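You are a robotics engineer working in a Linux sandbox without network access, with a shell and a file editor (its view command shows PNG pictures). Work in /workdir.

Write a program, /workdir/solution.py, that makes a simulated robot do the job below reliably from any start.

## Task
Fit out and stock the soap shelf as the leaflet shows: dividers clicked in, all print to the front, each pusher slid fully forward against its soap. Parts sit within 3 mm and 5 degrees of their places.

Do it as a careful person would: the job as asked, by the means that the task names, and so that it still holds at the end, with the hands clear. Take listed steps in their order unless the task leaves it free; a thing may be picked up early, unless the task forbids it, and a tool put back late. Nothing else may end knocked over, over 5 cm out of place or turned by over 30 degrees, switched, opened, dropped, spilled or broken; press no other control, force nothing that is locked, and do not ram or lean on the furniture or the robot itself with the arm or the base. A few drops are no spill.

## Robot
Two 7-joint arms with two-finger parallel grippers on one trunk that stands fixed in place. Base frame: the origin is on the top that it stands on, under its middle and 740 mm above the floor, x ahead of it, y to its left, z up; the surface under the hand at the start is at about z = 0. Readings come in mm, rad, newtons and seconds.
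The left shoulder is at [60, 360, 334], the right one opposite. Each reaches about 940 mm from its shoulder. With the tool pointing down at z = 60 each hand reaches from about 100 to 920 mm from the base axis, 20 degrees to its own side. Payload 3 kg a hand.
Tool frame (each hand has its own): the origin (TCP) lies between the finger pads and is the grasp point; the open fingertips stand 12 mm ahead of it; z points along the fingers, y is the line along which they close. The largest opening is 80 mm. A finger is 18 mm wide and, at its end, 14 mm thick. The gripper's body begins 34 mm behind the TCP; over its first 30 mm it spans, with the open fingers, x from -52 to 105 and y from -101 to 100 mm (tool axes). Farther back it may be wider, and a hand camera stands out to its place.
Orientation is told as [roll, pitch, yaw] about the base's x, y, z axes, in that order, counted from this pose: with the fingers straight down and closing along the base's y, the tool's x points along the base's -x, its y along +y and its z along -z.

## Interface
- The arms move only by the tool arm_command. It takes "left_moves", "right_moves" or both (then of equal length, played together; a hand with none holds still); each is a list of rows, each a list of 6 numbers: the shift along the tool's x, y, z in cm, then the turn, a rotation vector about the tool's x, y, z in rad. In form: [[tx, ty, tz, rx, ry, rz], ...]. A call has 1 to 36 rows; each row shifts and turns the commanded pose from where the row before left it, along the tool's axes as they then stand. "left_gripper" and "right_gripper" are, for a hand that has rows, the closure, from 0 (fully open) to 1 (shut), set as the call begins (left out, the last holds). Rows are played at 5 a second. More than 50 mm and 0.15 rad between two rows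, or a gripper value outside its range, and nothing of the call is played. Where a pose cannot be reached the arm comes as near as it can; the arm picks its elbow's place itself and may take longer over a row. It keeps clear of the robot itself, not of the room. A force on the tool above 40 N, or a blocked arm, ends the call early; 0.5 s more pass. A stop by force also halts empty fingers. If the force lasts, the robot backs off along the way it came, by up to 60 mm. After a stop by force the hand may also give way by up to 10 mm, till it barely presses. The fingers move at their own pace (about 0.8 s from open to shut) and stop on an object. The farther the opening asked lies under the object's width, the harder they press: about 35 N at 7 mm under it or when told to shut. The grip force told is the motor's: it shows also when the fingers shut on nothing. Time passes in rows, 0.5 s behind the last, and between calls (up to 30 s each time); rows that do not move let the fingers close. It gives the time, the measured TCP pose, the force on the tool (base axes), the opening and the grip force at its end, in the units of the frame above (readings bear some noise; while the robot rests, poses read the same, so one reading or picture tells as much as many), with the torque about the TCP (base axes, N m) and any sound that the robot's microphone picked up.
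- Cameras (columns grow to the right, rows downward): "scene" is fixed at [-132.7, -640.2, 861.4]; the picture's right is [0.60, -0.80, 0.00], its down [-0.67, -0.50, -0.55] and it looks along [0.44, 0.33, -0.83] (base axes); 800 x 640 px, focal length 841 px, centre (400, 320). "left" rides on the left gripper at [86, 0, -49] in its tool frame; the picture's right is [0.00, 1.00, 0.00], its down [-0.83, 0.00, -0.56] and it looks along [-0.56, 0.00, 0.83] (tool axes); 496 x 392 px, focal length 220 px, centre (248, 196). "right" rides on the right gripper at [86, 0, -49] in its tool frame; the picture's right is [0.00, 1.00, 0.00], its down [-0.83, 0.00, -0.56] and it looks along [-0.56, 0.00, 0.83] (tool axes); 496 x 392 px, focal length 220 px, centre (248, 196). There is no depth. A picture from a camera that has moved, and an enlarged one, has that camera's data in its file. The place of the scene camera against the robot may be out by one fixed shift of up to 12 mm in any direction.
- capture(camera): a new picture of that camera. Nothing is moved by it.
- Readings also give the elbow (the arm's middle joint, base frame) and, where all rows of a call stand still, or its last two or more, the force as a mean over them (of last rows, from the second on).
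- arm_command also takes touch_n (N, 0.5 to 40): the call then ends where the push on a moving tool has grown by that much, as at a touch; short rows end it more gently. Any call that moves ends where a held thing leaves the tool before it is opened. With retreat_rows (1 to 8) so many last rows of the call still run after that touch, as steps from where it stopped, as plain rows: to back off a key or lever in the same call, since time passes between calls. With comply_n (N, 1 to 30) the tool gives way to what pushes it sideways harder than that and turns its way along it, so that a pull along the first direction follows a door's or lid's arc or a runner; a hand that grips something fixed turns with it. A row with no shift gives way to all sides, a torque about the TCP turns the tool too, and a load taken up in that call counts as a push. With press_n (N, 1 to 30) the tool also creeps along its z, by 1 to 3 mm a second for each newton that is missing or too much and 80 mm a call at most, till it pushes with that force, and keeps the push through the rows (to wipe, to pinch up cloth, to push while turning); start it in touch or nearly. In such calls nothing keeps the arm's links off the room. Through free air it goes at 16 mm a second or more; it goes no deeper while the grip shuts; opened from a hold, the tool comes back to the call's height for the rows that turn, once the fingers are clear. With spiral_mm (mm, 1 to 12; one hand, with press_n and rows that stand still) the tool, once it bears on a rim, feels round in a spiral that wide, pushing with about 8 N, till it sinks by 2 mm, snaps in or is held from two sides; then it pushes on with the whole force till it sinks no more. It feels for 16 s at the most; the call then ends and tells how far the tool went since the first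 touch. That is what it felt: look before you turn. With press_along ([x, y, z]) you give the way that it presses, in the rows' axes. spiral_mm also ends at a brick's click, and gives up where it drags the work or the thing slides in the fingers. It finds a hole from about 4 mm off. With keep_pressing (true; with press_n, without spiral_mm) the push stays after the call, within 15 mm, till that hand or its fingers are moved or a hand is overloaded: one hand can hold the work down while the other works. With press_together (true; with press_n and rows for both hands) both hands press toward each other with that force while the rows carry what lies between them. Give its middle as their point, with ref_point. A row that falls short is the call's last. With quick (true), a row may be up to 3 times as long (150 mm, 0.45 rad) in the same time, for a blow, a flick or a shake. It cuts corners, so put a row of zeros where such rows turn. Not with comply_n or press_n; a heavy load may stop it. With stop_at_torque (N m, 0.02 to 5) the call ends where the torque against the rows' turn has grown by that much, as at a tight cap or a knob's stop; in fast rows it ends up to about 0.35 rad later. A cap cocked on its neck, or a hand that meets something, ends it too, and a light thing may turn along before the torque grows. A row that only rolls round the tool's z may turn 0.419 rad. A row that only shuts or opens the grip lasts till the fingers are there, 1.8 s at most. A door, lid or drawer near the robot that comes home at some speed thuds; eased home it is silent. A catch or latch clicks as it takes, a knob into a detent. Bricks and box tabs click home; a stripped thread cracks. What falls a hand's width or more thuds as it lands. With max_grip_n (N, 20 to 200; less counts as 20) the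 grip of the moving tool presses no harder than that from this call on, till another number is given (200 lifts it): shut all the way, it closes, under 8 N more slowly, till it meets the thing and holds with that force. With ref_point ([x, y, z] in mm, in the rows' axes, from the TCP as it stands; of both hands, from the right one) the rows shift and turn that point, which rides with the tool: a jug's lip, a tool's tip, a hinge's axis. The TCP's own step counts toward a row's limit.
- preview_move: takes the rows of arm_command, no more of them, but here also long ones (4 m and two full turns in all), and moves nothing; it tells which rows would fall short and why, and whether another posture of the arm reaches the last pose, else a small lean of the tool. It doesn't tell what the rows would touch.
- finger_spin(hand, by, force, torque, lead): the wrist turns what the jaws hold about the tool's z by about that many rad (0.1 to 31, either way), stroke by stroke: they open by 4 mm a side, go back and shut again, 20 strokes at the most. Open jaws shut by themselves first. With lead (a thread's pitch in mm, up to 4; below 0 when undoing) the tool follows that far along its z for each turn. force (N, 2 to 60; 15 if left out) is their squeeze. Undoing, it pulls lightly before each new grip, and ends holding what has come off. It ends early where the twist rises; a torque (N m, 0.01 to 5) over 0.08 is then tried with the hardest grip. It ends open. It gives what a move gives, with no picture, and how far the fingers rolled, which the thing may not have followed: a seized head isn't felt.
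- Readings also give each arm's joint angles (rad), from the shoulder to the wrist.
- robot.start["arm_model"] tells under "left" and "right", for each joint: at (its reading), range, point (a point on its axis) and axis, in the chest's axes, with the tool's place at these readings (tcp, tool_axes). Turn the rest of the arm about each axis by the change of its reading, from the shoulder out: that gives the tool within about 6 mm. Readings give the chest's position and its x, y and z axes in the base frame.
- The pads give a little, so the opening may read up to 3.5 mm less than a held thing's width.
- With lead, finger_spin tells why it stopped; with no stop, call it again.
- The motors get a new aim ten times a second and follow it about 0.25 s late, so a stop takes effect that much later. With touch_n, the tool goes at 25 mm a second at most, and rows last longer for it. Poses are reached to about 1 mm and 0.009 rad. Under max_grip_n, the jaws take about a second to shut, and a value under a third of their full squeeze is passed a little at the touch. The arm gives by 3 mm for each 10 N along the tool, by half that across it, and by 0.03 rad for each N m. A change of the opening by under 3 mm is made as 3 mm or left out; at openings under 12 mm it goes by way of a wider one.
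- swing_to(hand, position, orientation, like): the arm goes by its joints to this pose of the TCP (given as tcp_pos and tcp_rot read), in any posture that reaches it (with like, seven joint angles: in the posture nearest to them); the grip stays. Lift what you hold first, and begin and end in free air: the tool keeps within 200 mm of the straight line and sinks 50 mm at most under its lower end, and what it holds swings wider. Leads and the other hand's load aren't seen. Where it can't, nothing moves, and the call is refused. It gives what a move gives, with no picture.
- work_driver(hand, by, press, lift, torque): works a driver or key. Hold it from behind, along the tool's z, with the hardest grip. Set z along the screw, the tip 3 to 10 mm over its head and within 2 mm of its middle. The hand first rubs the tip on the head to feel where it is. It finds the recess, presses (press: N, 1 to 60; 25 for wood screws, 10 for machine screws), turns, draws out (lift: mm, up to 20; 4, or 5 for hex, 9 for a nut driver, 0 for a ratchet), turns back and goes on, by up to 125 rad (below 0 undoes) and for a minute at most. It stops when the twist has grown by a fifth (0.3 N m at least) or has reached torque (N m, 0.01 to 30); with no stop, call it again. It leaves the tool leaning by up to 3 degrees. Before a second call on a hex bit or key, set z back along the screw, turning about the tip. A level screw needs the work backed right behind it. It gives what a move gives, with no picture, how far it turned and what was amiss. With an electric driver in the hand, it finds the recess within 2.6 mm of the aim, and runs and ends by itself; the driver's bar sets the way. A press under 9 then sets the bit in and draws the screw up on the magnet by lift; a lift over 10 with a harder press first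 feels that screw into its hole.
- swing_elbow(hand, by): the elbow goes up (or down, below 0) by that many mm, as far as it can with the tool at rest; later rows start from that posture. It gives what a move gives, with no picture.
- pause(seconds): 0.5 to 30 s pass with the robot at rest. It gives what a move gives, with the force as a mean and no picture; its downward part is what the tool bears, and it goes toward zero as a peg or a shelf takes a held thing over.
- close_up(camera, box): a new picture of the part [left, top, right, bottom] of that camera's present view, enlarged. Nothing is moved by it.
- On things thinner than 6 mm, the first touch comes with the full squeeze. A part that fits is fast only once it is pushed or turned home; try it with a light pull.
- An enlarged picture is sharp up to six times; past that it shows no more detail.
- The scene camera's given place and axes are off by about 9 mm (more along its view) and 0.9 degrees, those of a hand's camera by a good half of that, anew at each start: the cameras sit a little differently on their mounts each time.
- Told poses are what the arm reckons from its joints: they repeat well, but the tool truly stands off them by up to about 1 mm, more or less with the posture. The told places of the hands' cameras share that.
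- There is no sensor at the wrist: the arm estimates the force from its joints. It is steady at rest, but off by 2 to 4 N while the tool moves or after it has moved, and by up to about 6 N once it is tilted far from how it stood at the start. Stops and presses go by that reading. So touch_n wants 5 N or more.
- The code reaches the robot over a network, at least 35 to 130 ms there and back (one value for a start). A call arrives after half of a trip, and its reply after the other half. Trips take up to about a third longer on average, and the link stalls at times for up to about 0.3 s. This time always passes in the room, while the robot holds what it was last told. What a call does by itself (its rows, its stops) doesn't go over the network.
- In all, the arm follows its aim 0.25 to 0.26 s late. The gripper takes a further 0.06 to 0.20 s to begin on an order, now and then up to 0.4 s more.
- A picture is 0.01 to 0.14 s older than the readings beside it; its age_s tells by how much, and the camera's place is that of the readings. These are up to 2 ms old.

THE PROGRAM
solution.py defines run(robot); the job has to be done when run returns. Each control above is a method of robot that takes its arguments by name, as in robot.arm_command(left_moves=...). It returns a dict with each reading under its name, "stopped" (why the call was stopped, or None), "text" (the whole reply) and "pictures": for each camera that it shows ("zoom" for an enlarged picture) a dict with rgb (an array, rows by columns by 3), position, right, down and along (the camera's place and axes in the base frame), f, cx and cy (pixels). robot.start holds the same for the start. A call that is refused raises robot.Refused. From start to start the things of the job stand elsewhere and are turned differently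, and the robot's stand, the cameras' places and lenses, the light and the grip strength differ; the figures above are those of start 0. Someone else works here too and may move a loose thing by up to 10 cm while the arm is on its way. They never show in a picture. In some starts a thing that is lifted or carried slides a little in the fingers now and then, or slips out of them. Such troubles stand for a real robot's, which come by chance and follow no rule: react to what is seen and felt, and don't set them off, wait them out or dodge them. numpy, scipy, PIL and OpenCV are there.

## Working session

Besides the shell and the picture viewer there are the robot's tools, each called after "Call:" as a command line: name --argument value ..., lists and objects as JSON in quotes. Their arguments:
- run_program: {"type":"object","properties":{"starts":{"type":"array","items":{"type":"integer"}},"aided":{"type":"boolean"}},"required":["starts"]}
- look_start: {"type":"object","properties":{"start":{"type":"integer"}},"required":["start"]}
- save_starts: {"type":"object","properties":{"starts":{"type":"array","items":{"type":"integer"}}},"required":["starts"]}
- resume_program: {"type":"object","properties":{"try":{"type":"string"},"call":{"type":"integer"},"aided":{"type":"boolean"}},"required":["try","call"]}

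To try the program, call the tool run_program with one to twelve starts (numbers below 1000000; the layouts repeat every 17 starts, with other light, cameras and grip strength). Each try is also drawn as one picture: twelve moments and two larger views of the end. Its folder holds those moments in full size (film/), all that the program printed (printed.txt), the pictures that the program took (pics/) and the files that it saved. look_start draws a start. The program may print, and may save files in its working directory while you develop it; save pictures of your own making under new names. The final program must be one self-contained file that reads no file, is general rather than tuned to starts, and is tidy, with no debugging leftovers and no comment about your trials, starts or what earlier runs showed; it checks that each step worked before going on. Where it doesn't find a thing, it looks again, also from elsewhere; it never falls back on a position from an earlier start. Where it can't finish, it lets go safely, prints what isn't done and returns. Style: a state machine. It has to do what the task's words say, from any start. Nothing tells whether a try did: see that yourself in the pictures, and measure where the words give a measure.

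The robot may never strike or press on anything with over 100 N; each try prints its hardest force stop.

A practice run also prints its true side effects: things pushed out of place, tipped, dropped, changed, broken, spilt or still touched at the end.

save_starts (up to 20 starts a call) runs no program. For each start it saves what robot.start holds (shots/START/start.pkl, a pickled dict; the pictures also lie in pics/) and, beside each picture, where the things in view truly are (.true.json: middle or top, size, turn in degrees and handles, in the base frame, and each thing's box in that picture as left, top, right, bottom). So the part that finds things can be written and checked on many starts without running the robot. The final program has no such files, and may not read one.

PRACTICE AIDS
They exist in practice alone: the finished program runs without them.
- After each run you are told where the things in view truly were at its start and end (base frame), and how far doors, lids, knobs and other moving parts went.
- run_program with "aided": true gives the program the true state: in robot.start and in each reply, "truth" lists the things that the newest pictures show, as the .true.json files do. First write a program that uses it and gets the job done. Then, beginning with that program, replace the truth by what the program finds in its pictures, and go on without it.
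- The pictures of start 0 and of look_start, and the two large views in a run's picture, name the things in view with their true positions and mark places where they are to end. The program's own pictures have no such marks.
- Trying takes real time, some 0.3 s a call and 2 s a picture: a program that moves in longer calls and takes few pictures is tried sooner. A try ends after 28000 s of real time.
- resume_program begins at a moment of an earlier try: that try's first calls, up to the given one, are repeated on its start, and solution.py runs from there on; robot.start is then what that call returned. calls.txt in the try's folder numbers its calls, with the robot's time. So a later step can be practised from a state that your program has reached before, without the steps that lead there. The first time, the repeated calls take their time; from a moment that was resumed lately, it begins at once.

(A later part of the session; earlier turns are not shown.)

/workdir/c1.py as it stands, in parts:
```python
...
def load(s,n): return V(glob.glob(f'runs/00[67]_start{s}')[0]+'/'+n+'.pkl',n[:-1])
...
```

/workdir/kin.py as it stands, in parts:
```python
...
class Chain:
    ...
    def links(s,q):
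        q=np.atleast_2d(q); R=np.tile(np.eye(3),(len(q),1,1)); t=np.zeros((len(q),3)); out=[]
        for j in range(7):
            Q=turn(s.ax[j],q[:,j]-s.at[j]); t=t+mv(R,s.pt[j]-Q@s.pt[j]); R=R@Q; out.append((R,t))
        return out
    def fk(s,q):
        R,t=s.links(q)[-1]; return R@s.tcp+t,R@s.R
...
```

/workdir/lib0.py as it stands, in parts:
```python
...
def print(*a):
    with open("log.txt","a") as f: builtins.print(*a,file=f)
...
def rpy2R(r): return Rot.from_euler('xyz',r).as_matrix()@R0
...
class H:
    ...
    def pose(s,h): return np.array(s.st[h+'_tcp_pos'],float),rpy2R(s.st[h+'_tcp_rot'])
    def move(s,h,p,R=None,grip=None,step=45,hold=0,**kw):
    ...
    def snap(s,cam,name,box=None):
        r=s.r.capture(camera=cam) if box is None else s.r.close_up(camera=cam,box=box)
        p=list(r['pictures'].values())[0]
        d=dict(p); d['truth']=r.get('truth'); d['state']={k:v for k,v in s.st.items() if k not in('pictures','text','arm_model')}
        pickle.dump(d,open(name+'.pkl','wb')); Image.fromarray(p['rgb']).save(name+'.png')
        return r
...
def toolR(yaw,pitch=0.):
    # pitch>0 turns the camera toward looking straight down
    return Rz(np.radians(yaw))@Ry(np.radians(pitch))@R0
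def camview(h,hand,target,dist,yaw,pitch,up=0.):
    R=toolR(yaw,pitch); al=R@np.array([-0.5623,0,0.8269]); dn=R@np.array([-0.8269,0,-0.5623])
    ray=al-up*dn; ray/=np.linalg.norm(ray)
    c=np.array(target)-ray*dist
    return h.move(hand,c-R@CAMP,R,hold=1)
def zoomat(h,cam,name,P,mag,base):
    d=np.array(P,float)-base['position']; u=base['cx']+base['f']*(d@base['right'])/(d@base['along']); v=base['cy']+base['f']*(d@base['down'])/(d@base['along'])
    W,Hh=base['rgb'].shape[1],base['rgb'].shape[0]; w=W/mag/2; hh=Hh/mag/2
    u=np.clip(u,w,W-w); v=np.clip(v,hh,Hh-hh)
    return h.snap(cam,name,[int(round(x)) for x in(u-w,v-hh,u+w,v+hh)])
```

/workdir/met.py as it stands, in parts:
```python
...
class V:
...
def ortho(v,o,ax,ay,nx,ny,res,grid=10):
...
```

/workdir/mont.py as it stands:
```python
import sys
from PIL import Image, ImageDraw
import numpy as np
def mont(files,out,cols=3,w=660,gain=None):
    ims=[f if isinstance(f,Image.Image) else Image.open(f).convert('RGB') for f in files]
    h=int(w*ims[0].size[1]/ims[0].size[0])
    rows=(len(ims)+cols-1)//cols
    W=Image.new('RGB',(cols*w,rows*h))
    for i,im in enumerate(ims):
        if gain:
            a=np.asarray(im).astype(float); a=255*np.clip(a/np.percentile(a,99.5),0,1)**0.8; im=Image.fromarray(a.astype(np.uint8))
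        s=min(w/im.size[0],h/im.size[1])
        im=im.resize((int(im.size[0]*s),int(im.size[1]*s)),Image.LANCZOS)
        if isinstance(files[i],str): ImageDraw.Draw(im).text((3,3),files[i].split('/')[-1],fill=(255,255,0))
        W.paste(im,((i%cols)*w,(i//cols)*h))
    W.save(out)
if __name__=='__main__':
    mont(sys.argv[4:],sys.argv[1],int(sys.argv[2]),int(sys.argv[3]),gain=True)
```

Call:
run_program --starts '[13]' --aided true

```text
start 13: the program ran to its end; ended at 35 s after 27 calls; force stops 9, the hardest at 61 N; side effects: none; picture: runs/009_start13/film.png
truly, at the start (base frame, mm): front stop middle [364.0, -342.0, 27.0], turned -81.0 degrees; rose soap ticket middle [285.0, -355.0, 21.0], turned -81.0 degrees; rose soap box middle [56.0, 208.0, 44.0], turned -166.0 degrees; rose soap box middle [269.0, 407.0, 44.0], turned -32.0 degrees; front stop middle [404.0, -335.0, 27.0], turned -81.0 degrees; lemon soap ticket middle [325.0, -348.0, 21.0], turned -81.0 degrees; lemon soap box middle [388.0, 246.0, 44.0], turned -172.0 degrees; lemon soap box middle [241.0, 312.0, 44.0], turned 116.0 degrees; front stop middle [443.0, -328.0, 27.0], turned -81.0 degrees; ocean soap ticket middle [246.0, -361.0, 21.0], turned -81.0 degrees; ocean soap box middle [164.0, 219.0, 44.0], turned 73.0 degrees; ocean soap box middle [431.0, 468.0, 44.0], turned -39.0 degrees; offer sign middle [583.0, 295.0, 82.0], turned -74.0 degrees; divider middle [307.0, -119.0, 30.0], turned -75.0 degrees; divider middle [316.0, -154.0, 30.0], turned -75.0 degrees; divider middle [326.0, -189.0, 30.0], turned -75.0 degrees
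truly, at the end (base frame, mm): front stop middle [188.0, -420.0, 27.0], turned -52.0 degrees; rose soap ticket middle [126.0, -471.0, 21.0], turned -52.0 degrees; rose soap box middle [56.0, 208.0, 44.0], turned -166.0 degrees; rose soap box middle [269.0, 407.0, 44.0], turned -32.0 degrees; front stop middle [220.0, -397.0, 27.0], turned -52.0 degrees; lemon soap ticket middle [158.0, -447.0, 21.0], turned -52.0 degrees; lemon soap box middle [388.0, 246.0, 44.0], turned -172.0 degrees; lemon soap box middle [241.0, 312.0, 44.0], turned 116.0 degrees; front stop middle [252.0, -372.0, 27.0], turned -52.0 degrees; ocean soap ticket middle [95.0, -496.0, 21.0], turned -52.0 degrees; ocean soap box middle [164.0, 219.0, 44.0], turned 73.0 degrees; ocean soap box middle [431.0, 468.0, 44.0], turned -39.0 degrees; offer sign middle [583.0, 295.0, 82.0], turned -74.0 degrees; divider middle [153.0, -28.0, 30.0], turned -93.0 degrees; divider middle [151.0, -64.0, 30.0], turned -93.0 degrees; divider middle [149.0, -99.0, 30.0], turned -93.0 degrees
```

```bash
cd /workdir; cat runs/009_start13/log.txt | cut -c1-300
```

```text
== (325, -348) 10 24 [[-1.24  0.2   1.41  2.62  2.75 -0.52 -2.8 ]]
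  at [662.4, -243.1, 259.9] [-0.606, 0.211, 0.845, 2.22, 1.489, 0.253, -1.379] 5.4 stops so far: 1, the hardest at 40 N | stopped (right hand): the force on the tool passed its limit at 40 N (the readings are from after the stop); the commanded pose is now the measured one
move right [ 325. -348.   75.] -> [ 631.3 -254.4  253.1] rot err [ 0.5  -0.57 -0.01] stopped in row 4 (right hand): the force on the tool passed its limit at 40 N (the readings are from after the stop); the commanded pose is now the measured one F [2.9, 3.9, 5.5] w 80.1 t 6.7
  at [-0.602, 0.106, 0.822, 2.327, 1.354, 0.283, -1.223] stops so far: 2, the hardest at 40 N | stopped in row 4 (right hand): the force on the tool passed its limit at 40 N (the readings are from after the stop); the commanded pose is now the measured one
  pv every row is in reach
move right [ 325. -348.  140.] -> [ 585.6 -271.3  247.7] rot err [ 0.45 -0.48 -0.05] stopped in row 4 (right hand): the force on the tool passed its limit at 48 N (the readings are from after the stop); the commanded pose is now the measured one F [2.3, 1.0, 2.0] w 80.1 t 8.2
  at [-0.604, -0.051, 0.791, 2.464, 1.26, 0.372, -1.058] stops so far: 3, the hardest at 48 N | stopped in row 4 (right hand): the force on the tool passed its limit at 48 N (the readings are from after the stop); the commanded pose is now the measured one
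== (246, -361) 10 26 [[ 1.07 -0.28 -0.88  2.88  2.67 -0.49 -2.68]]
  refused it found no way there; nothing moved
== (217, -373) 5 28 [[ 0.78 -0.33 -0.65  2.97  2.7  -0.48 -2.68]]
  refused it found no way there; nothing moved
== (217, -373) 185 44 [[-0.9  -0.31  0.62  2.96 -2.73 -0.47 -0.76]]
  at [582.0, -339.0, 268.9] [-0.562, -0.15, 0.609, 2.58, -0.11, 0.209, -0.988] 11.5 stops so far: 4, the hardest at 61 N | stopped (right hand): the force on the tool passed its limit at 61 N (the readings are from after the stop); the commanded pose is now the measured one
move right [ 217. -373.   75.] -> [ 547.4 -346.2  265.3] rot err [ 0.36 -0.33 -1.84] stopped in row 4 (right hand): the force on the tool passed its limit at 53 N (the readings are from after the stop); the commanded pose is now the measured one F [-2.3, 3.2, 9.9] w 73.9 t 12.8
  at [-0.358, -0.23, 0.414, 2.658, 0.063, 0.279, -1.347] stops so far: 5, the hardest at 61 N | stopped in row 4 (right hand): the force on the tool passed its limit at 53 N (the readings are from after the stop); the commanded pose is now the measured one
  pv every row is in reach
move right [ 217. -373.  140.] -> [ 505.6 -354.2  260.1] rot err [ 0.27 -0.29 -1.61] stopped in row 4 (right hand): the force on the tool passed its limit at 48 N (the readings are from after the stop); the commanded pose is now the measured one F [-3.8, 2.1, 8.5] w 68.2 t 14.3
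  at [-0.223, -0.333, 0.267, 2.749, 0.126, 0.368, -1.662] stops so far: 6, the hardest at 61 N | stopped in row 4 (right hand): the force on the tool passed its limit at 48 N (the readings are from after the stop); the commanded pose is now the measured one
== (234, -216) 0 36 [[ 2.09 -0.22 -1.25  2.75  2.7  -0.5  -1.9 ]]
  at [511.9, -270.6, 270.5] [0.524, -0.312, -0.234, 2.756, 0.956, 0.11, -1.642] 16.8 stops so far: 7, the hardest at 61 N | stopped (right hand): the force on the tool passed its limit at 41 N (the readings are from after the stop); the commanded pose is now the measured one
move right [ 234. -216.   75.] -> [ 492.5 -269.9  266. ] rot err [ 0.04 -0.61  0.86] stopped in row 3 (right hand): the force on the tool passed its limit at 61 N (the readings are from after the stop); the commanded pose is now the measured one F [1.2, 2.9, 2.5] w 50.8 t 18.0
  at [0.356, -0.353, -0.058, 2.82, 0.826, 0.133, -1.381] stops so far: 8, the hardest at 61 N | stopped in row 3 (right hand): the force on the tool passed its limit at 61 N (the readings are from after the stop); the commanded pose is now the measured one
  pv every row is in reach
move right [ 234. -216.  140.] -> [ 446.8 -263.7  256.5] rot err [ 0.07 -0.49  0.68] stopped in row 5 (right hand): the force on the tool passed its limit at 55 N (the readings are from after the stop); the commanded pose is now the measured one F [0.3, 1.4, 2.6] w 50.8 t 19.5
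  at [0.134, -0.487, 0.199, 2.927, 0.681, 0.264, -0.979] stops so far: 9, the hardest at 61 N | stopped in row 5 (right hand): the force on the tool passed its limit at 55 N (the readings are from after the stop); the commanded pose is now the measured one
== (186, -261) 0 35 [[ 1.55 -0.32 -0.68  2.96  2.7  -0.48 -1.84]]
  refused it found no way there; nothing moved
== (190, -270) 0 36 [[ 1.41 -0.31 -0.62  2.96  2.74 -0.47 -1.96]]
  refused it found no way there; nothing moved
== (162, -260) 10 21 [[ 1.51 -0.35 -0.53  3.01  2.75 -0.47 -1.96]]
  refused it found no way there; nothing moved
== (162, -260) 190 21 [[ 0.05 -0.35  0.52  3.01 -2.76 -0.47  0.03]]
  refused it found no way there; nothing moved
== (141, -613) 13 17 [[ 0.03  0.2  -1.42  2.62 -2.74 -0.53  1.17]]
  at [140.2, -612.7, 139.7] [0.044, 0.234, -1.457, 2.628, -2.67, -0.539, 1.093] 25.2 stops so far: 9, the hardest at 61 N
move right [ 141. -613.   75.] -> [ 141.6 -613.5   75.4] rot err [-0.  0.  0.] None F [-0.6, 0.6, 0.8] w 46.9 t 26.7
  at [-0.471, 0.339, -0.988, 2.677, -2.325, -0.382, 0.702] stops so far: 9, the hardest at 61 N
  pv every row is in reach
move right [ 141. -613.  140.] -> [ 140.7 -613.1  139.4] rot err [ 0. -0. -0.] None F [-0.3, 1.1, -0.2] w 46.9 t 28.2
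  at [0.037, 0.229, -1.447, 2.627, -2.677, -0.534, 1.103] stops so far: 9, the hardest at 61 N
== (153, -560) -4 29 [[-2.5  -0.24  1.2   2.77 -2.67 -0.5   1.47]]
  at [153.5, -559.8, 140.2] [-2.522, -0.25, 1.213, 2.775, -2.648, -0.51, 1.449] 33.3 stops so far: 9, the hardest at 61 N
move right [ 153. -560.   75.] -> [ 152.4 -560.1  113.1] rot err [-0.  0. -0.] None F [-0.4, 1.7, 0.0] w 46.9 t 34.3
  at [-2.85, -0.264, 1.503, 2.806, -2.484, -0.433, 1.255] right hand out of reach, approached as far as the arm can: row 2 (row 2: joint 1 at its end (1 is at the shoulder); short by 5.0 mm and 0.0 rad) | stops so far: 9, the hardest at 61 N
  pv right hand would fall short: row 1, 2, 3, 4 (row 1: joint 1 at its end (1 is at the shoulder); short by 7.0 mm and 0.0 rad; another posture of the arm reaches the last pose)
move right [ 153. -560.  140.] -> [ 153.3 -560.4  140. ] rot err [-0.  0.  0.] None F [-0.3, 2.7, 0.1] w 46.9 t 35.4
  at [-2.583, -0.332, 1.234, 2.801, -2.505, -0.539, 1.276] stops so far: 9, the hardest at 61 N
```

```bash
cd /workdir
cat > k2.py <<'EOF'
from kin import *; from lib0 import toolR
import pickle,time
from scipy.spatial.transform import Rotation as Rot
np.set_printoptions(precision=3,suppress=True,linewidth=150)
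d=pickle.load(open('shots/13/start.pkl','rb')); c=Chain(d,'right')
def jac(q):
    L=c.links(q); p,R=c.fk(q); J=np.zeros((6,7))
    for j,(Rj,t) in enumerate(L):
        a=Rj[0]@c.ax[j]; o=Rj[0]@c.pt[j]+t[0]; J[:3,j]=np.cross(a,p[0]-o)/1000; J[3:,j]=a
    return J
def follow(q,dp,n=20):
    q=np.array(q); p,R=c.fk(q); p=p[0]; R=R[0]
    for i in range(1,n+1):
        for it in range(3):
            pp,RR=c.fk(q); e=np.r_[(p+np.array(dp)*i/n-pp[0])/1000,Rot.from_matrix(R@RR[0].T).as_rotvec()]
            q=q+np.linalg.pinv(jac(q))@e
    return q
print(follow([0.044, 0.234, -1.457, 2.628, -2.67, -0.539, 1.093],(0,0,-65)),'sim',[-0.471, 0.339, -0.988, 2.677, -2.325, -0.382, 0.702])
print(follow([-2.522, -0.25, 1.213, 2.775, -2.648, -0.51, 1.449],(0,0,-27)),'sim',[-2.85, -0.264, 1.503, 2.806, -2.484, -0.433, 1.255])
print(follow([-0.471, 0.339, -0.988, 2.677, -2.325, -0.382, 0.702],(0,0,65)),'sim',[0.037, 0.229, -1.447, 2.627, -2.677, -0.534, 1.103])
EOF
python3 k2.py
```

```text
[-0.501  0.339 -0.971  2.678 -2.319 -0.387  0.688] sim [-0.471, 0.339, -0.988, 2.677, -2.325, -0.382, 0.702]
[-2.889 -0.192  1.587  2.776 -2.642 -0.41   1.442] sim [-2.85, -0.264, 1.503, 2.806, -2.484, -0.433, 1.255]
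[ 0.077  0.242 -1.48   2.628 -2.668 -0.537  1.098] sim [0.037, 0.229, -1.447, 2.627, -2.677, -0.534, 1.103]
```

```bash
cd /workdir; R=runs/004_start13; python3 mont.py v/a.png 3 600 $R/g0_w.png $R/g1_w.png $R/g0_f.png runs/007_start30/left1.png runs/007_start30/right0.png runs/007_start30/left0.png
```

```text
(no output)
```

View /workdir/v/a.png

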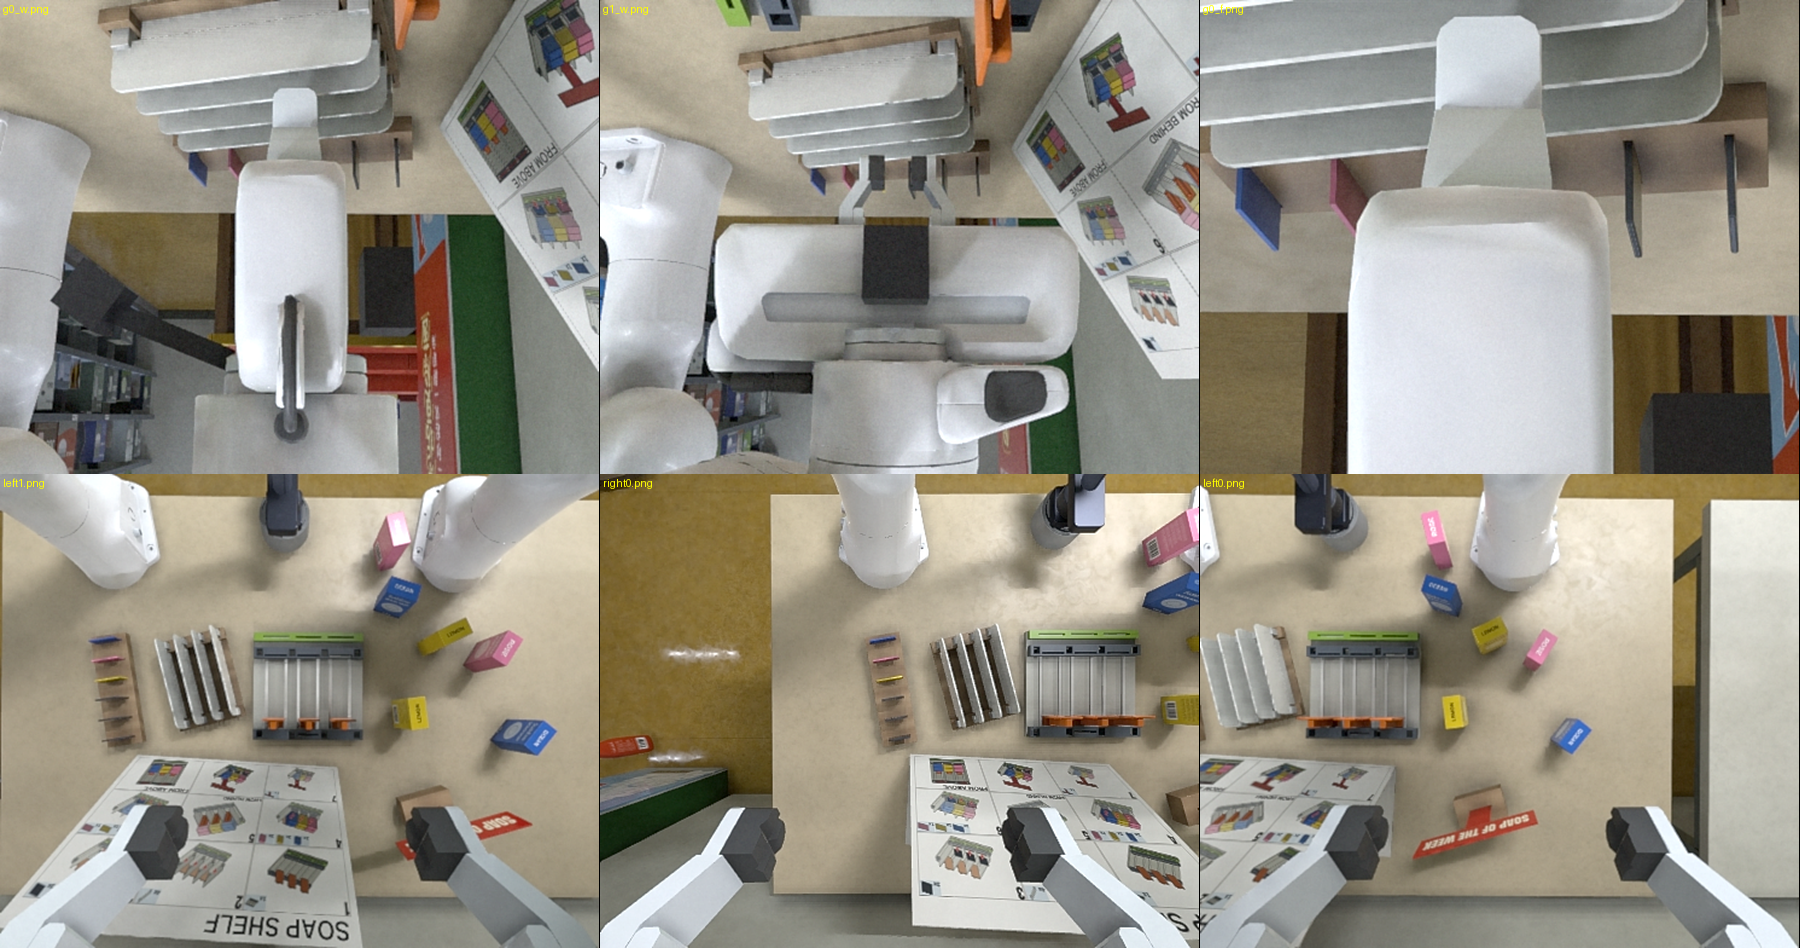

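```bash
cd /workdir; python3 -c "
from met import *
from lib0 import rpy2R
from mont import mont
import builtins
ims=[]
for n in ('g0_w','g1_w'):
    v=V('runs/004_start13/'+n+'.pkl'); s=v.d['state']; print(n,v.p,s['right_tcp_pos'],s['right_tcp_rot'],s['left_tcp_pos'])
    p=np.array(s['right_tcp_pos']); R=rpy2R(s['right_tcp_rot']); print('viewer in tool',R.T@(v.p-p))
    if n=='g0_w': ims.append(ortho(v,p,R[:,0],-R[:,2],(-130,130),(-30,170),0.3))
    else: ims.append(ortho(v,p+R[:,0]*np.sign((R.T@(v.p-p))[0])*50,R[:,1],-R[:,2],(-130,130),(-30,170),0.3))
mont(ims,'v/a.png',2,866)
"
```

```text
g0_w [350.6 286.6 278.9] [349.5, -30.3, 150.3] [0.007, 0.004, 0.009] [350.2, 190.3, 297.3]
viewer in tool [  -3.4375867   317.76979841 -126.39350543]
g1_w [350.6 286.6 278.9] [349.5, -30.0, 150.3] [-0.004, -0.002, 1.569] [350.2, 190.4, 297.3]
viewer in tool [-316.85803178   -1.04314201 -127.96339144]
```

View /workdir/v/a.png

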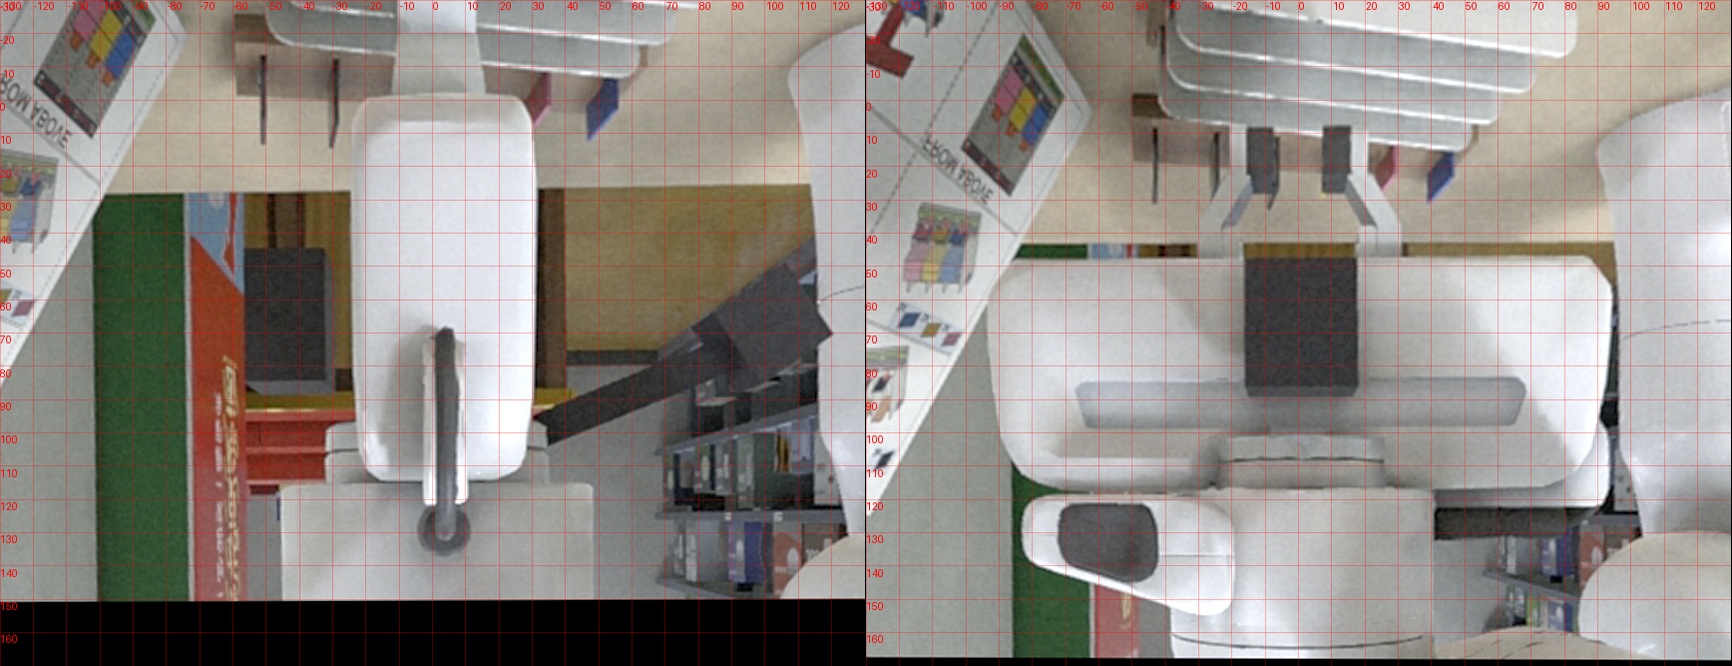

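```bash
cd /workdir
python3 -c "
import json
L=json.load(open('v/layouts.json'))
for t in L['3']['things']: print(t['name'],t['centre'],t['yaw'])
"
cat > e3.py <<'EOF'
def run(robot):
    h=H(robot); np.set_printoptions(precision=2,suppress=True,linewidth=150)
    import builtins
    def txt(r): return ' | '.join(l for l in r['text'].split('\n') if not l.startswith(('left_','right_','chest','time','right joints allow','stopped in row')))
    def rows(m,**k):
        h.st=robot.arm_command(right_moves=m,**k); return h.st
    camview(h,'left',(300,-150,40),280,-90,-15)
    def obs(n,P,mag=3):
        b=h.snap('left',n)['pictures']['left']; zoomat(h,'left',n+'z',P,mag,b)
    def quiet(p,R,**k):
        global print
        pr=print; print=lambda *a:None
        h.move('right',p,R,**k); print=pr
    def scan(p,R,ztop,zbot,offs):
        for o in offs:
            q=np.array([p[0]+o[0],p[1]+o[1],ztop]); quiet(q,R,hold=1); a=h.pose('right')[0]
            quiet(q+[0,0,zbot-ztop],R,step=2,touch_n=6); b=h.pose('right')[0]
            print('  off',o,'above',a-[*p,0],'end',b-[*p,0],h.st['right_ft_force'],txt(h.st))
            quiet(b*[1,1,0]+[0,0,ztop],R,step=10)
    offs=[(0,0),(1,0),(-1,0),(2,0),(-2,0),(3,0),(0,1),(0,-1),(0,2),(0,-2),(0,3),(0,0)]
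    r=h.snap('right','t0'); 
    T={}
    for t in robot.start['truth']+r['truth']: T.setdefault(t['name'],[]).append(t)
    R=toolR(97)
    h.move('right',(368,-548,130),R,grip=0.7,hold=1)
    h.move('right',(368,-548,50),R,hold=1); h.move('right',(368,-548,50),R,grip=1,hold=3)
    h.move('right',(368,-548,130),R,step=15); R=toolR(90)
    h.move('right',(372.7-100,-84,130),R); scan((272.7,-84),R,77,63,offs)
    h.move('right',(272.7,-84,59),R,step=2,touch_n=6); h.move('right',h.pose('right')[0],R,grip=0.8,hold=3); h.move('right',(272.7,-84,130),R); obs('s',(272,-84,40),5)
    R=toolR(187,-8)
    h.move('right',(400,-400,130),toolR(150),grip=0.15)
    h.move('right',(329,-553,130),R,grip=0.15,hold=1); print(h.st['right_joint angles'])
    h.move('right',(329-1,-553,43),R,hold=1); h.snap('right','c0')
    h.move('right',(329-1,-553,43),R,grip=1,hold=8,max_grip_n=20); print(txt(h.st),h.st['right_finger_force']); h.snap('right','c1')
    h.move('right',(329-1,-553,130),R,step=15,hold=1); print(txt(h.st),h.st['right_finger_force']); h.snap('right','c2')
    R=toolR(180,-8)
    h.move('right',(400,-350,130),R); h.move('right',(233,-84,130),R); print(h.st['right_joint angles'])
    h.move('right',(233,-84,68),R); h.snap('right','c3'); obs('q3',(234,-84,40),5)
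    scan((233,-84),R,66,56,offs)
    h.move('right',(233,-84,57),R,step=2,touch_n=6); obs('q4',(234,-84,40),5); h.move('right',h.pose('right')[0],R,grip=0.2,hold=3); h.move('right',(233,-84,130),R); obs('q5',(234,-84,40),5)
EOF
cat lib0.py kin.py e3.py > solution.py
```

```text
front stop [368.0, -548.0, 27.0] -83.0
rose soap ticket [289.0, -558.0, 21.0] -83.0
rose soap box [342.0, 213.0, 44.0] -92.0
rose soap box [320.0, 77.0, 44.0] 116.0
front stop [408.0, -543.0, 27.0] -83.0
lemon soap ticket [329.0, -553.0, 21.0] -83.0
lemon soap box [178.0, -178.0, 44.0] 85.0
lemon soap box [130.0, 41.0, 44.0] 48.0
front stop [448.0, -538.0, 27.0] -83.0
ocean soap ticket [249.0, -563.0, 21.0] -83.0
ocean soap box [201.0, 184.0, 44.0] 56.0
ocean soap box [350.0, 311.0, 44.0] 87.0
offer sign [468.0, 151.0, 82.0] -97.0
divider [350.0, -327.0, 30.0] -95.0
divider [347.0, -362.0, 30.0] -95.0
divider [344.0, -398.0, 30.0] -95.0
```

```bash
cd /workdir; sed -i 's/R=toolR(187,-8)/R=toolR(7,-8)/; s/R=toolR(180,-8)/R=toolR(0,-8)/; s/toolR(150),grip/toolR(50),grip/; s/(329-1,-553,43)/(328,-553,43)/g; s/(233,-84/(233,-84/g' e3.py; cat lib0.py kin.py e3.py > solution.py
```

```text
(no output)
```

Call:
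run_program --starts '[3]' --aided true

```text
start 3: the program ran to its end; ended at 160 s after 105 calls; force stops 4, the hardest at 45 N; side effects: none; picture: runs/010_start3/film.png
truly, at the start (base frame, mm): front stop middle [368.0, -548.0, 27.0], turned -83.0 degrees; rose soap ticket middle [289.0, -558.0, 21.0], turned -83.0 degrees; rose soap box middle [342.0, 213.0, 44.0], turned -92.0 degrees; rose soap box middle [320.0, 77.0, 44.0], turned 116.0 degrees; front stop middle [408.0, -543.0, 27.0], turned -83.0 degrees; lemon soap ticket middle [329.0, -553.0, 21.0], turned -83.0 degrees; lemon soap box middle [178.0, -178.0, 44.0], turned 85.0 degrees; lemon soap box middle [130.0, 41.0, 44.0], turned 48.0 degrees; front stop middle [448.0, -538.0, 27.0], turned -83.0 degrees; ocean soap ticket middle [249.0, -563.0, 21.0], turned -83.0 degrees; ocean soap box middle [201.0, 184.0, 44.0], turned 56.0 degrees; ocean soap box middle [350.0, 311.0, 44.0], turned 87.0 degrees; offer sign middle [468.0, 151.0, 82.0], turned -97.0 degrees; divider middle [350.0, -327.0, 30.0], turned -95.0 degrees; divider middle [347.0, -362.0, 30.0], turned -95.0 degrees; divider middle [344.0, -398.0, 30.0], turned -95.0 degrees
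truly, at the end (base frame, mm): front stop middle [284.0, -120.0, 25.0], turned -88.0 degrees; rose soap ticket middle [289.0, -558.0, 21.0], turned -83.0 degrees; rose soap box middle [342.0, 213.0, 44.0], turned -92.0 degrees; rose soap box middle [320.0, 77.0, 44.0], turned 116.0 degrees; front stop middle [408.0, -543.0, 27.0], turned -83.0 degrees; lemon soap ticket middle [234.0, -85.0, 29.0], turned -91.0 degrees; lemon soap box middle [178.0, -178.0, 44.0], turned 85.0 degrees; lemon soap box middle [130.0, 41.0, 44.0], turned 48.0 degrees; front stop middle [448.0, -538.0, 27.0], turned -83.0 degrees; ocean soap ticket middle [249.0, -563.0, 21.0], turned -83.0 degrees; ocean soap box middle [350.0, 311.0, 44.0], turned 87.0 degrees; offer sign middle [468.0, 151.0, 82.0], turned -97.0 degrees; divider middle [350.0, -327.0, 30.0], turned -95.0 degrees; divider middle [347.0, -362.0, 30.0], turned -95.0 degrees; divider middle [344.0, -398.0, 30.0], turned -95.0 degrees; divider middle [341.0, -434.0, 30.0], turned -95.0 degrees
```

```bash
cd /workdir; cat runs/010_start3/log.txt | cut -c1-220;  R=runs/010_start3; python3 mont.py v/a.png 4 460 $R/sz.png $R/c0.png $R/c1.png $R/c2.png $R/c3.png $R/q3z.png $R/q4z.png $R/q5z.png
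```

```text
move left [300.  -33.7 197.8] -> [299.6 -33.6 197.9] rot err [ 0. -0.  0.] None F [0.8, 0.4, -1.7] w 80.1 t 3.2
move right [ 368. -548.  130.] -> [ 367.2 -548.   130. ] rot err [ 0.  0. -0.] None F [0.0, 0.9, 0.2] w 23.7 t 6.7
move right [ 368. -548.   50.] -> [ 368.3 -548.1   50. ] rot err [-0. -0.  0.] None F [0.2, 0.2, 1.0] w 23.7 t 7.9
move right [ 368. -548.   50.] -> [ 368.3 -548.1   49.9] rot err [-0. -0. -0.] None F [0.1, 0.4, 0.8] w 2.7 t 9.2
move right [ 368. -548.  130.] -> [ 367.9 -548.2  131.1] rot err [ 0. -0. -0.] None F [-0.9, 0.6, 1.3] w 2.7 t 11.0
move right [272.7 -84.  130. ] -> [ 290.7 -179.2  130.1] rot err [-0.    0.01  0.03] None F [1.3, 2.6, 1.5] w 2.7 t 15.2
  off (0, 0) above [  7.1 -38.5  99.3] end [  7.3 -35.3  96.5] [0.3, 0.5, 1.4] 
  off (1, 0) above [  6.2 -35.6  77.3] end [  6.2 -35.6  77.3] [0.5, 1.1, 0.8] 
  off (-1, 0) above [  6.2 -35.6  77.3] end [  6.2 -35.6  77.3] [0.5, 1.2, 0.8] 
  off (2, 0) above [  6.2 -35.6  77.3] end [  6.2 -35.6  77.3] [0.5, 1.2, 0.8] 
  off (-2, 0) above [  6.2 -35.6  77.3] end [  6.2 -35.6  77.3] [0.5, 1.1, 0.8] 
  off (3, 0) above [  6.2 -35.6  77.3] end [  6.2 -35.6  77.3] [0.6, 1.1, 0.8] 
  off (0, 1) above [  6.2 -35.6  77.3] end [  6.2 -35.6  77.3] [0.6, 1.1, 0.8] 
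  off (0, -1) above [  6.2 -35.6  77.3] end [  6.2 -35.6  77.3] [0.5, 1.1, 0.8] 
  off (0, 2) above [  6.2 -35.6  77.3] end [  6.2 -35.6  77.3] [0.5, 1.0, 0.8] 
  off (0, -2) above [  6.2 -35.6  77.3] end [  6.2 -35.6  77.3] [0.5, 1.1, 0.8] 
  off (0, 3) above [  6.2 -35.6  77.3] end [  6.2 -35.6  77.3] [0.6, 1.2, 0.8] 
  off (0, 0) above [  6.2 -35.6  77.3] end [  6.2 -35.6  77.3] [0.4, 1.2, 0.9] 
move right [272.7 -84.   59. ] -> [ 278.9 -119.6   77.3] rot err [0.01 0.01 0.  ] None F [0.6, 1.2, 0.9] w 2.7 t 96.4
move right [ 278.9 -119.6   77.3] -> [ 279.6 -119.6   77.3] rot err [ 0. -0.  0.] None F [1.5, 1.6, 0.4] w 15.6 t 97.8
move right [272.7 -84.  130. ] -> [ 279.7 -119.6   77.3] rot err [ 0. -0.  0.] None F [1.4, 1.6, 0.5] w 15.6 t 98.6
move right [ 400. -400.  130.] -> [ 399.8 -399.8  129.3] rot err [-0.    0.01 -0.  ] None F [0.9, 0.0, 0.7] w 67.5 t 101.0
move right [ 329. -553.  130.] -> [ 329.8 -553.3  130. ] rot err [ 0. -0. -0.] None F [-0.1, 1.5, 2.0] w 67.5 t 102.9
[-1.225, -0.25, 0.749, 2.951, 0.787, 0.354, -1.344]
move right [ 328. -553.   43.] -> [ 327.6 -553.    43.6] rot err [-0.01 -0.    0.01] None F [1.2, 0.2, 0.3] w 67.5 t 104.1
move right [ 328. -553.   43.] -> [ 328.5 -553.6   42.8] rot err [ 0. -0. -0.] None F [0.3, 1.0, 0.5] w 51.3 t 106.6
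 16.3
move right [ 328. -553.  130.] -> [ 328.2 -552.4  129.9] rot err [0.   0.   0.01] None F [0.4, 0.7, 3.1] w 51.3 t 108.8
 17.1
move right [ 400. -350.  130.] -> [ 400.8 -350.2  129.6] rot err [ 0. -0.  0.] None F [0.2, 1.2, 1.2] w 51.3 t 110.6
move right [233. -84. 130.] -> [ 263.2 -135.   125. ] rot err [ 0.01  0.01 -0.05] stopped in row 7 (left hand): the force on the tool passed its limit at 45 N (the readings are from after the stop) (hand on the other arm
[-0.155, -0.738, 1.435, 2.971, 1.241, 0.651, 0.154]
move right [233. -84.  68.] -> [ 253.9 -119.1  102.5] rot err [ 0.08  0.01 -0.05] stopped in row 2 (right hand): the force on the tool passed its limit at 40 N (the readings are from after the stop); the commanded pose i
  off (0, 0) above [ 14.1 -23.   87.2] end [ 12.8 -21.7  85.1] [-0.9, -0.9, 1.5] stops so far: 3, the hardest at 45 N
  off (1, 0) above [ 5.5 -9.6 69.2] end [ 5.7 -8.9 67.4] [0.8, -0.5, 0.9] stops so far: 4, the hardest at 45 N
  off (-1, 0) above [ 0.9 -5.  66.4] end [ 0.3 -2.8 62.8] [0.8, -1.3, 0.4] stops so far: 4, the hardest at 45 N
  off (2, 0) above [ 2.  -1.9 65.6] end [ 1.2  0.  62.8] [1.3, -1.2, -0.4] stops so far: 4, the hardest at 45 N
  off (-2, 0) above [-0.9 -0.8 66. ] end [-2.1  0.2 60.8] [-0.3, -0.8, 1.7] stops so far: 4, the hardest at 45 N
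  off (3, 0) above [ 1.7  0.4 66.2] end [ 3.5  0.3 62.2] [-1.7, -1.6, 1.3] stops so far: 4, the hardest at 45 N
  off (0, 1) above [ 0.7  1.2 66.3] end [ 0.5  1.3 66.5] [0.2, 0.4, -0.3] stops so far: 4, the hardest at 45 N
  off (0, -1) above [-0.4 -0.7 65.7] end [-0.2 -1.2 61. ] [0.5, -0.3, 2.7] stops so far: 4, the hardest at 45 N
  off (0, 2) above [-0.2  2.1 66.4] end [ 0.4  2.4 60.5] [-1.1, 0.0, 2.8] stops so far: 4, the hardest at 45 N
  off (0, -2) above [ 0.  -0.7 67.2] end [ 0.6 -1.4 60. ] [1.9, 0.8, 3.1] stops so far: 4, the hardest at 45 N
  off (0, 3) above [-0.2  2.4 65.8] end [ 0.7  3.2 60.1] [1.9, 0.6, 1.5] stops so far: 4, the hardest at 45 N
  off (0, 0) above [ 0.3  1.1 66.6] end [ 0.6  0.1 59.2] [1.2, 1.6, 1.3] stops so far: 4, the hardest at 45 N
move right [233. -84.  57.] -> [233.8 -84.3  59.3] rot err [-0.  0.  0.] None F [2.0, 0.2, 5.7] w 51.3 t 156.2
move right [233.8 -84.3  59.3] -> [233.6 -84.2  57.7] rot err [-0.    0.   -0.01] None F [-0.3, 0.4, 1.7] w 64.5 t 158.3
move right [233. -84. 130.] -> [231.9 -84.1 129.9] rot err [-0.  0.  0.] None F [-0.2, 1.5, 1.8] w 64.5 t 159.3
```

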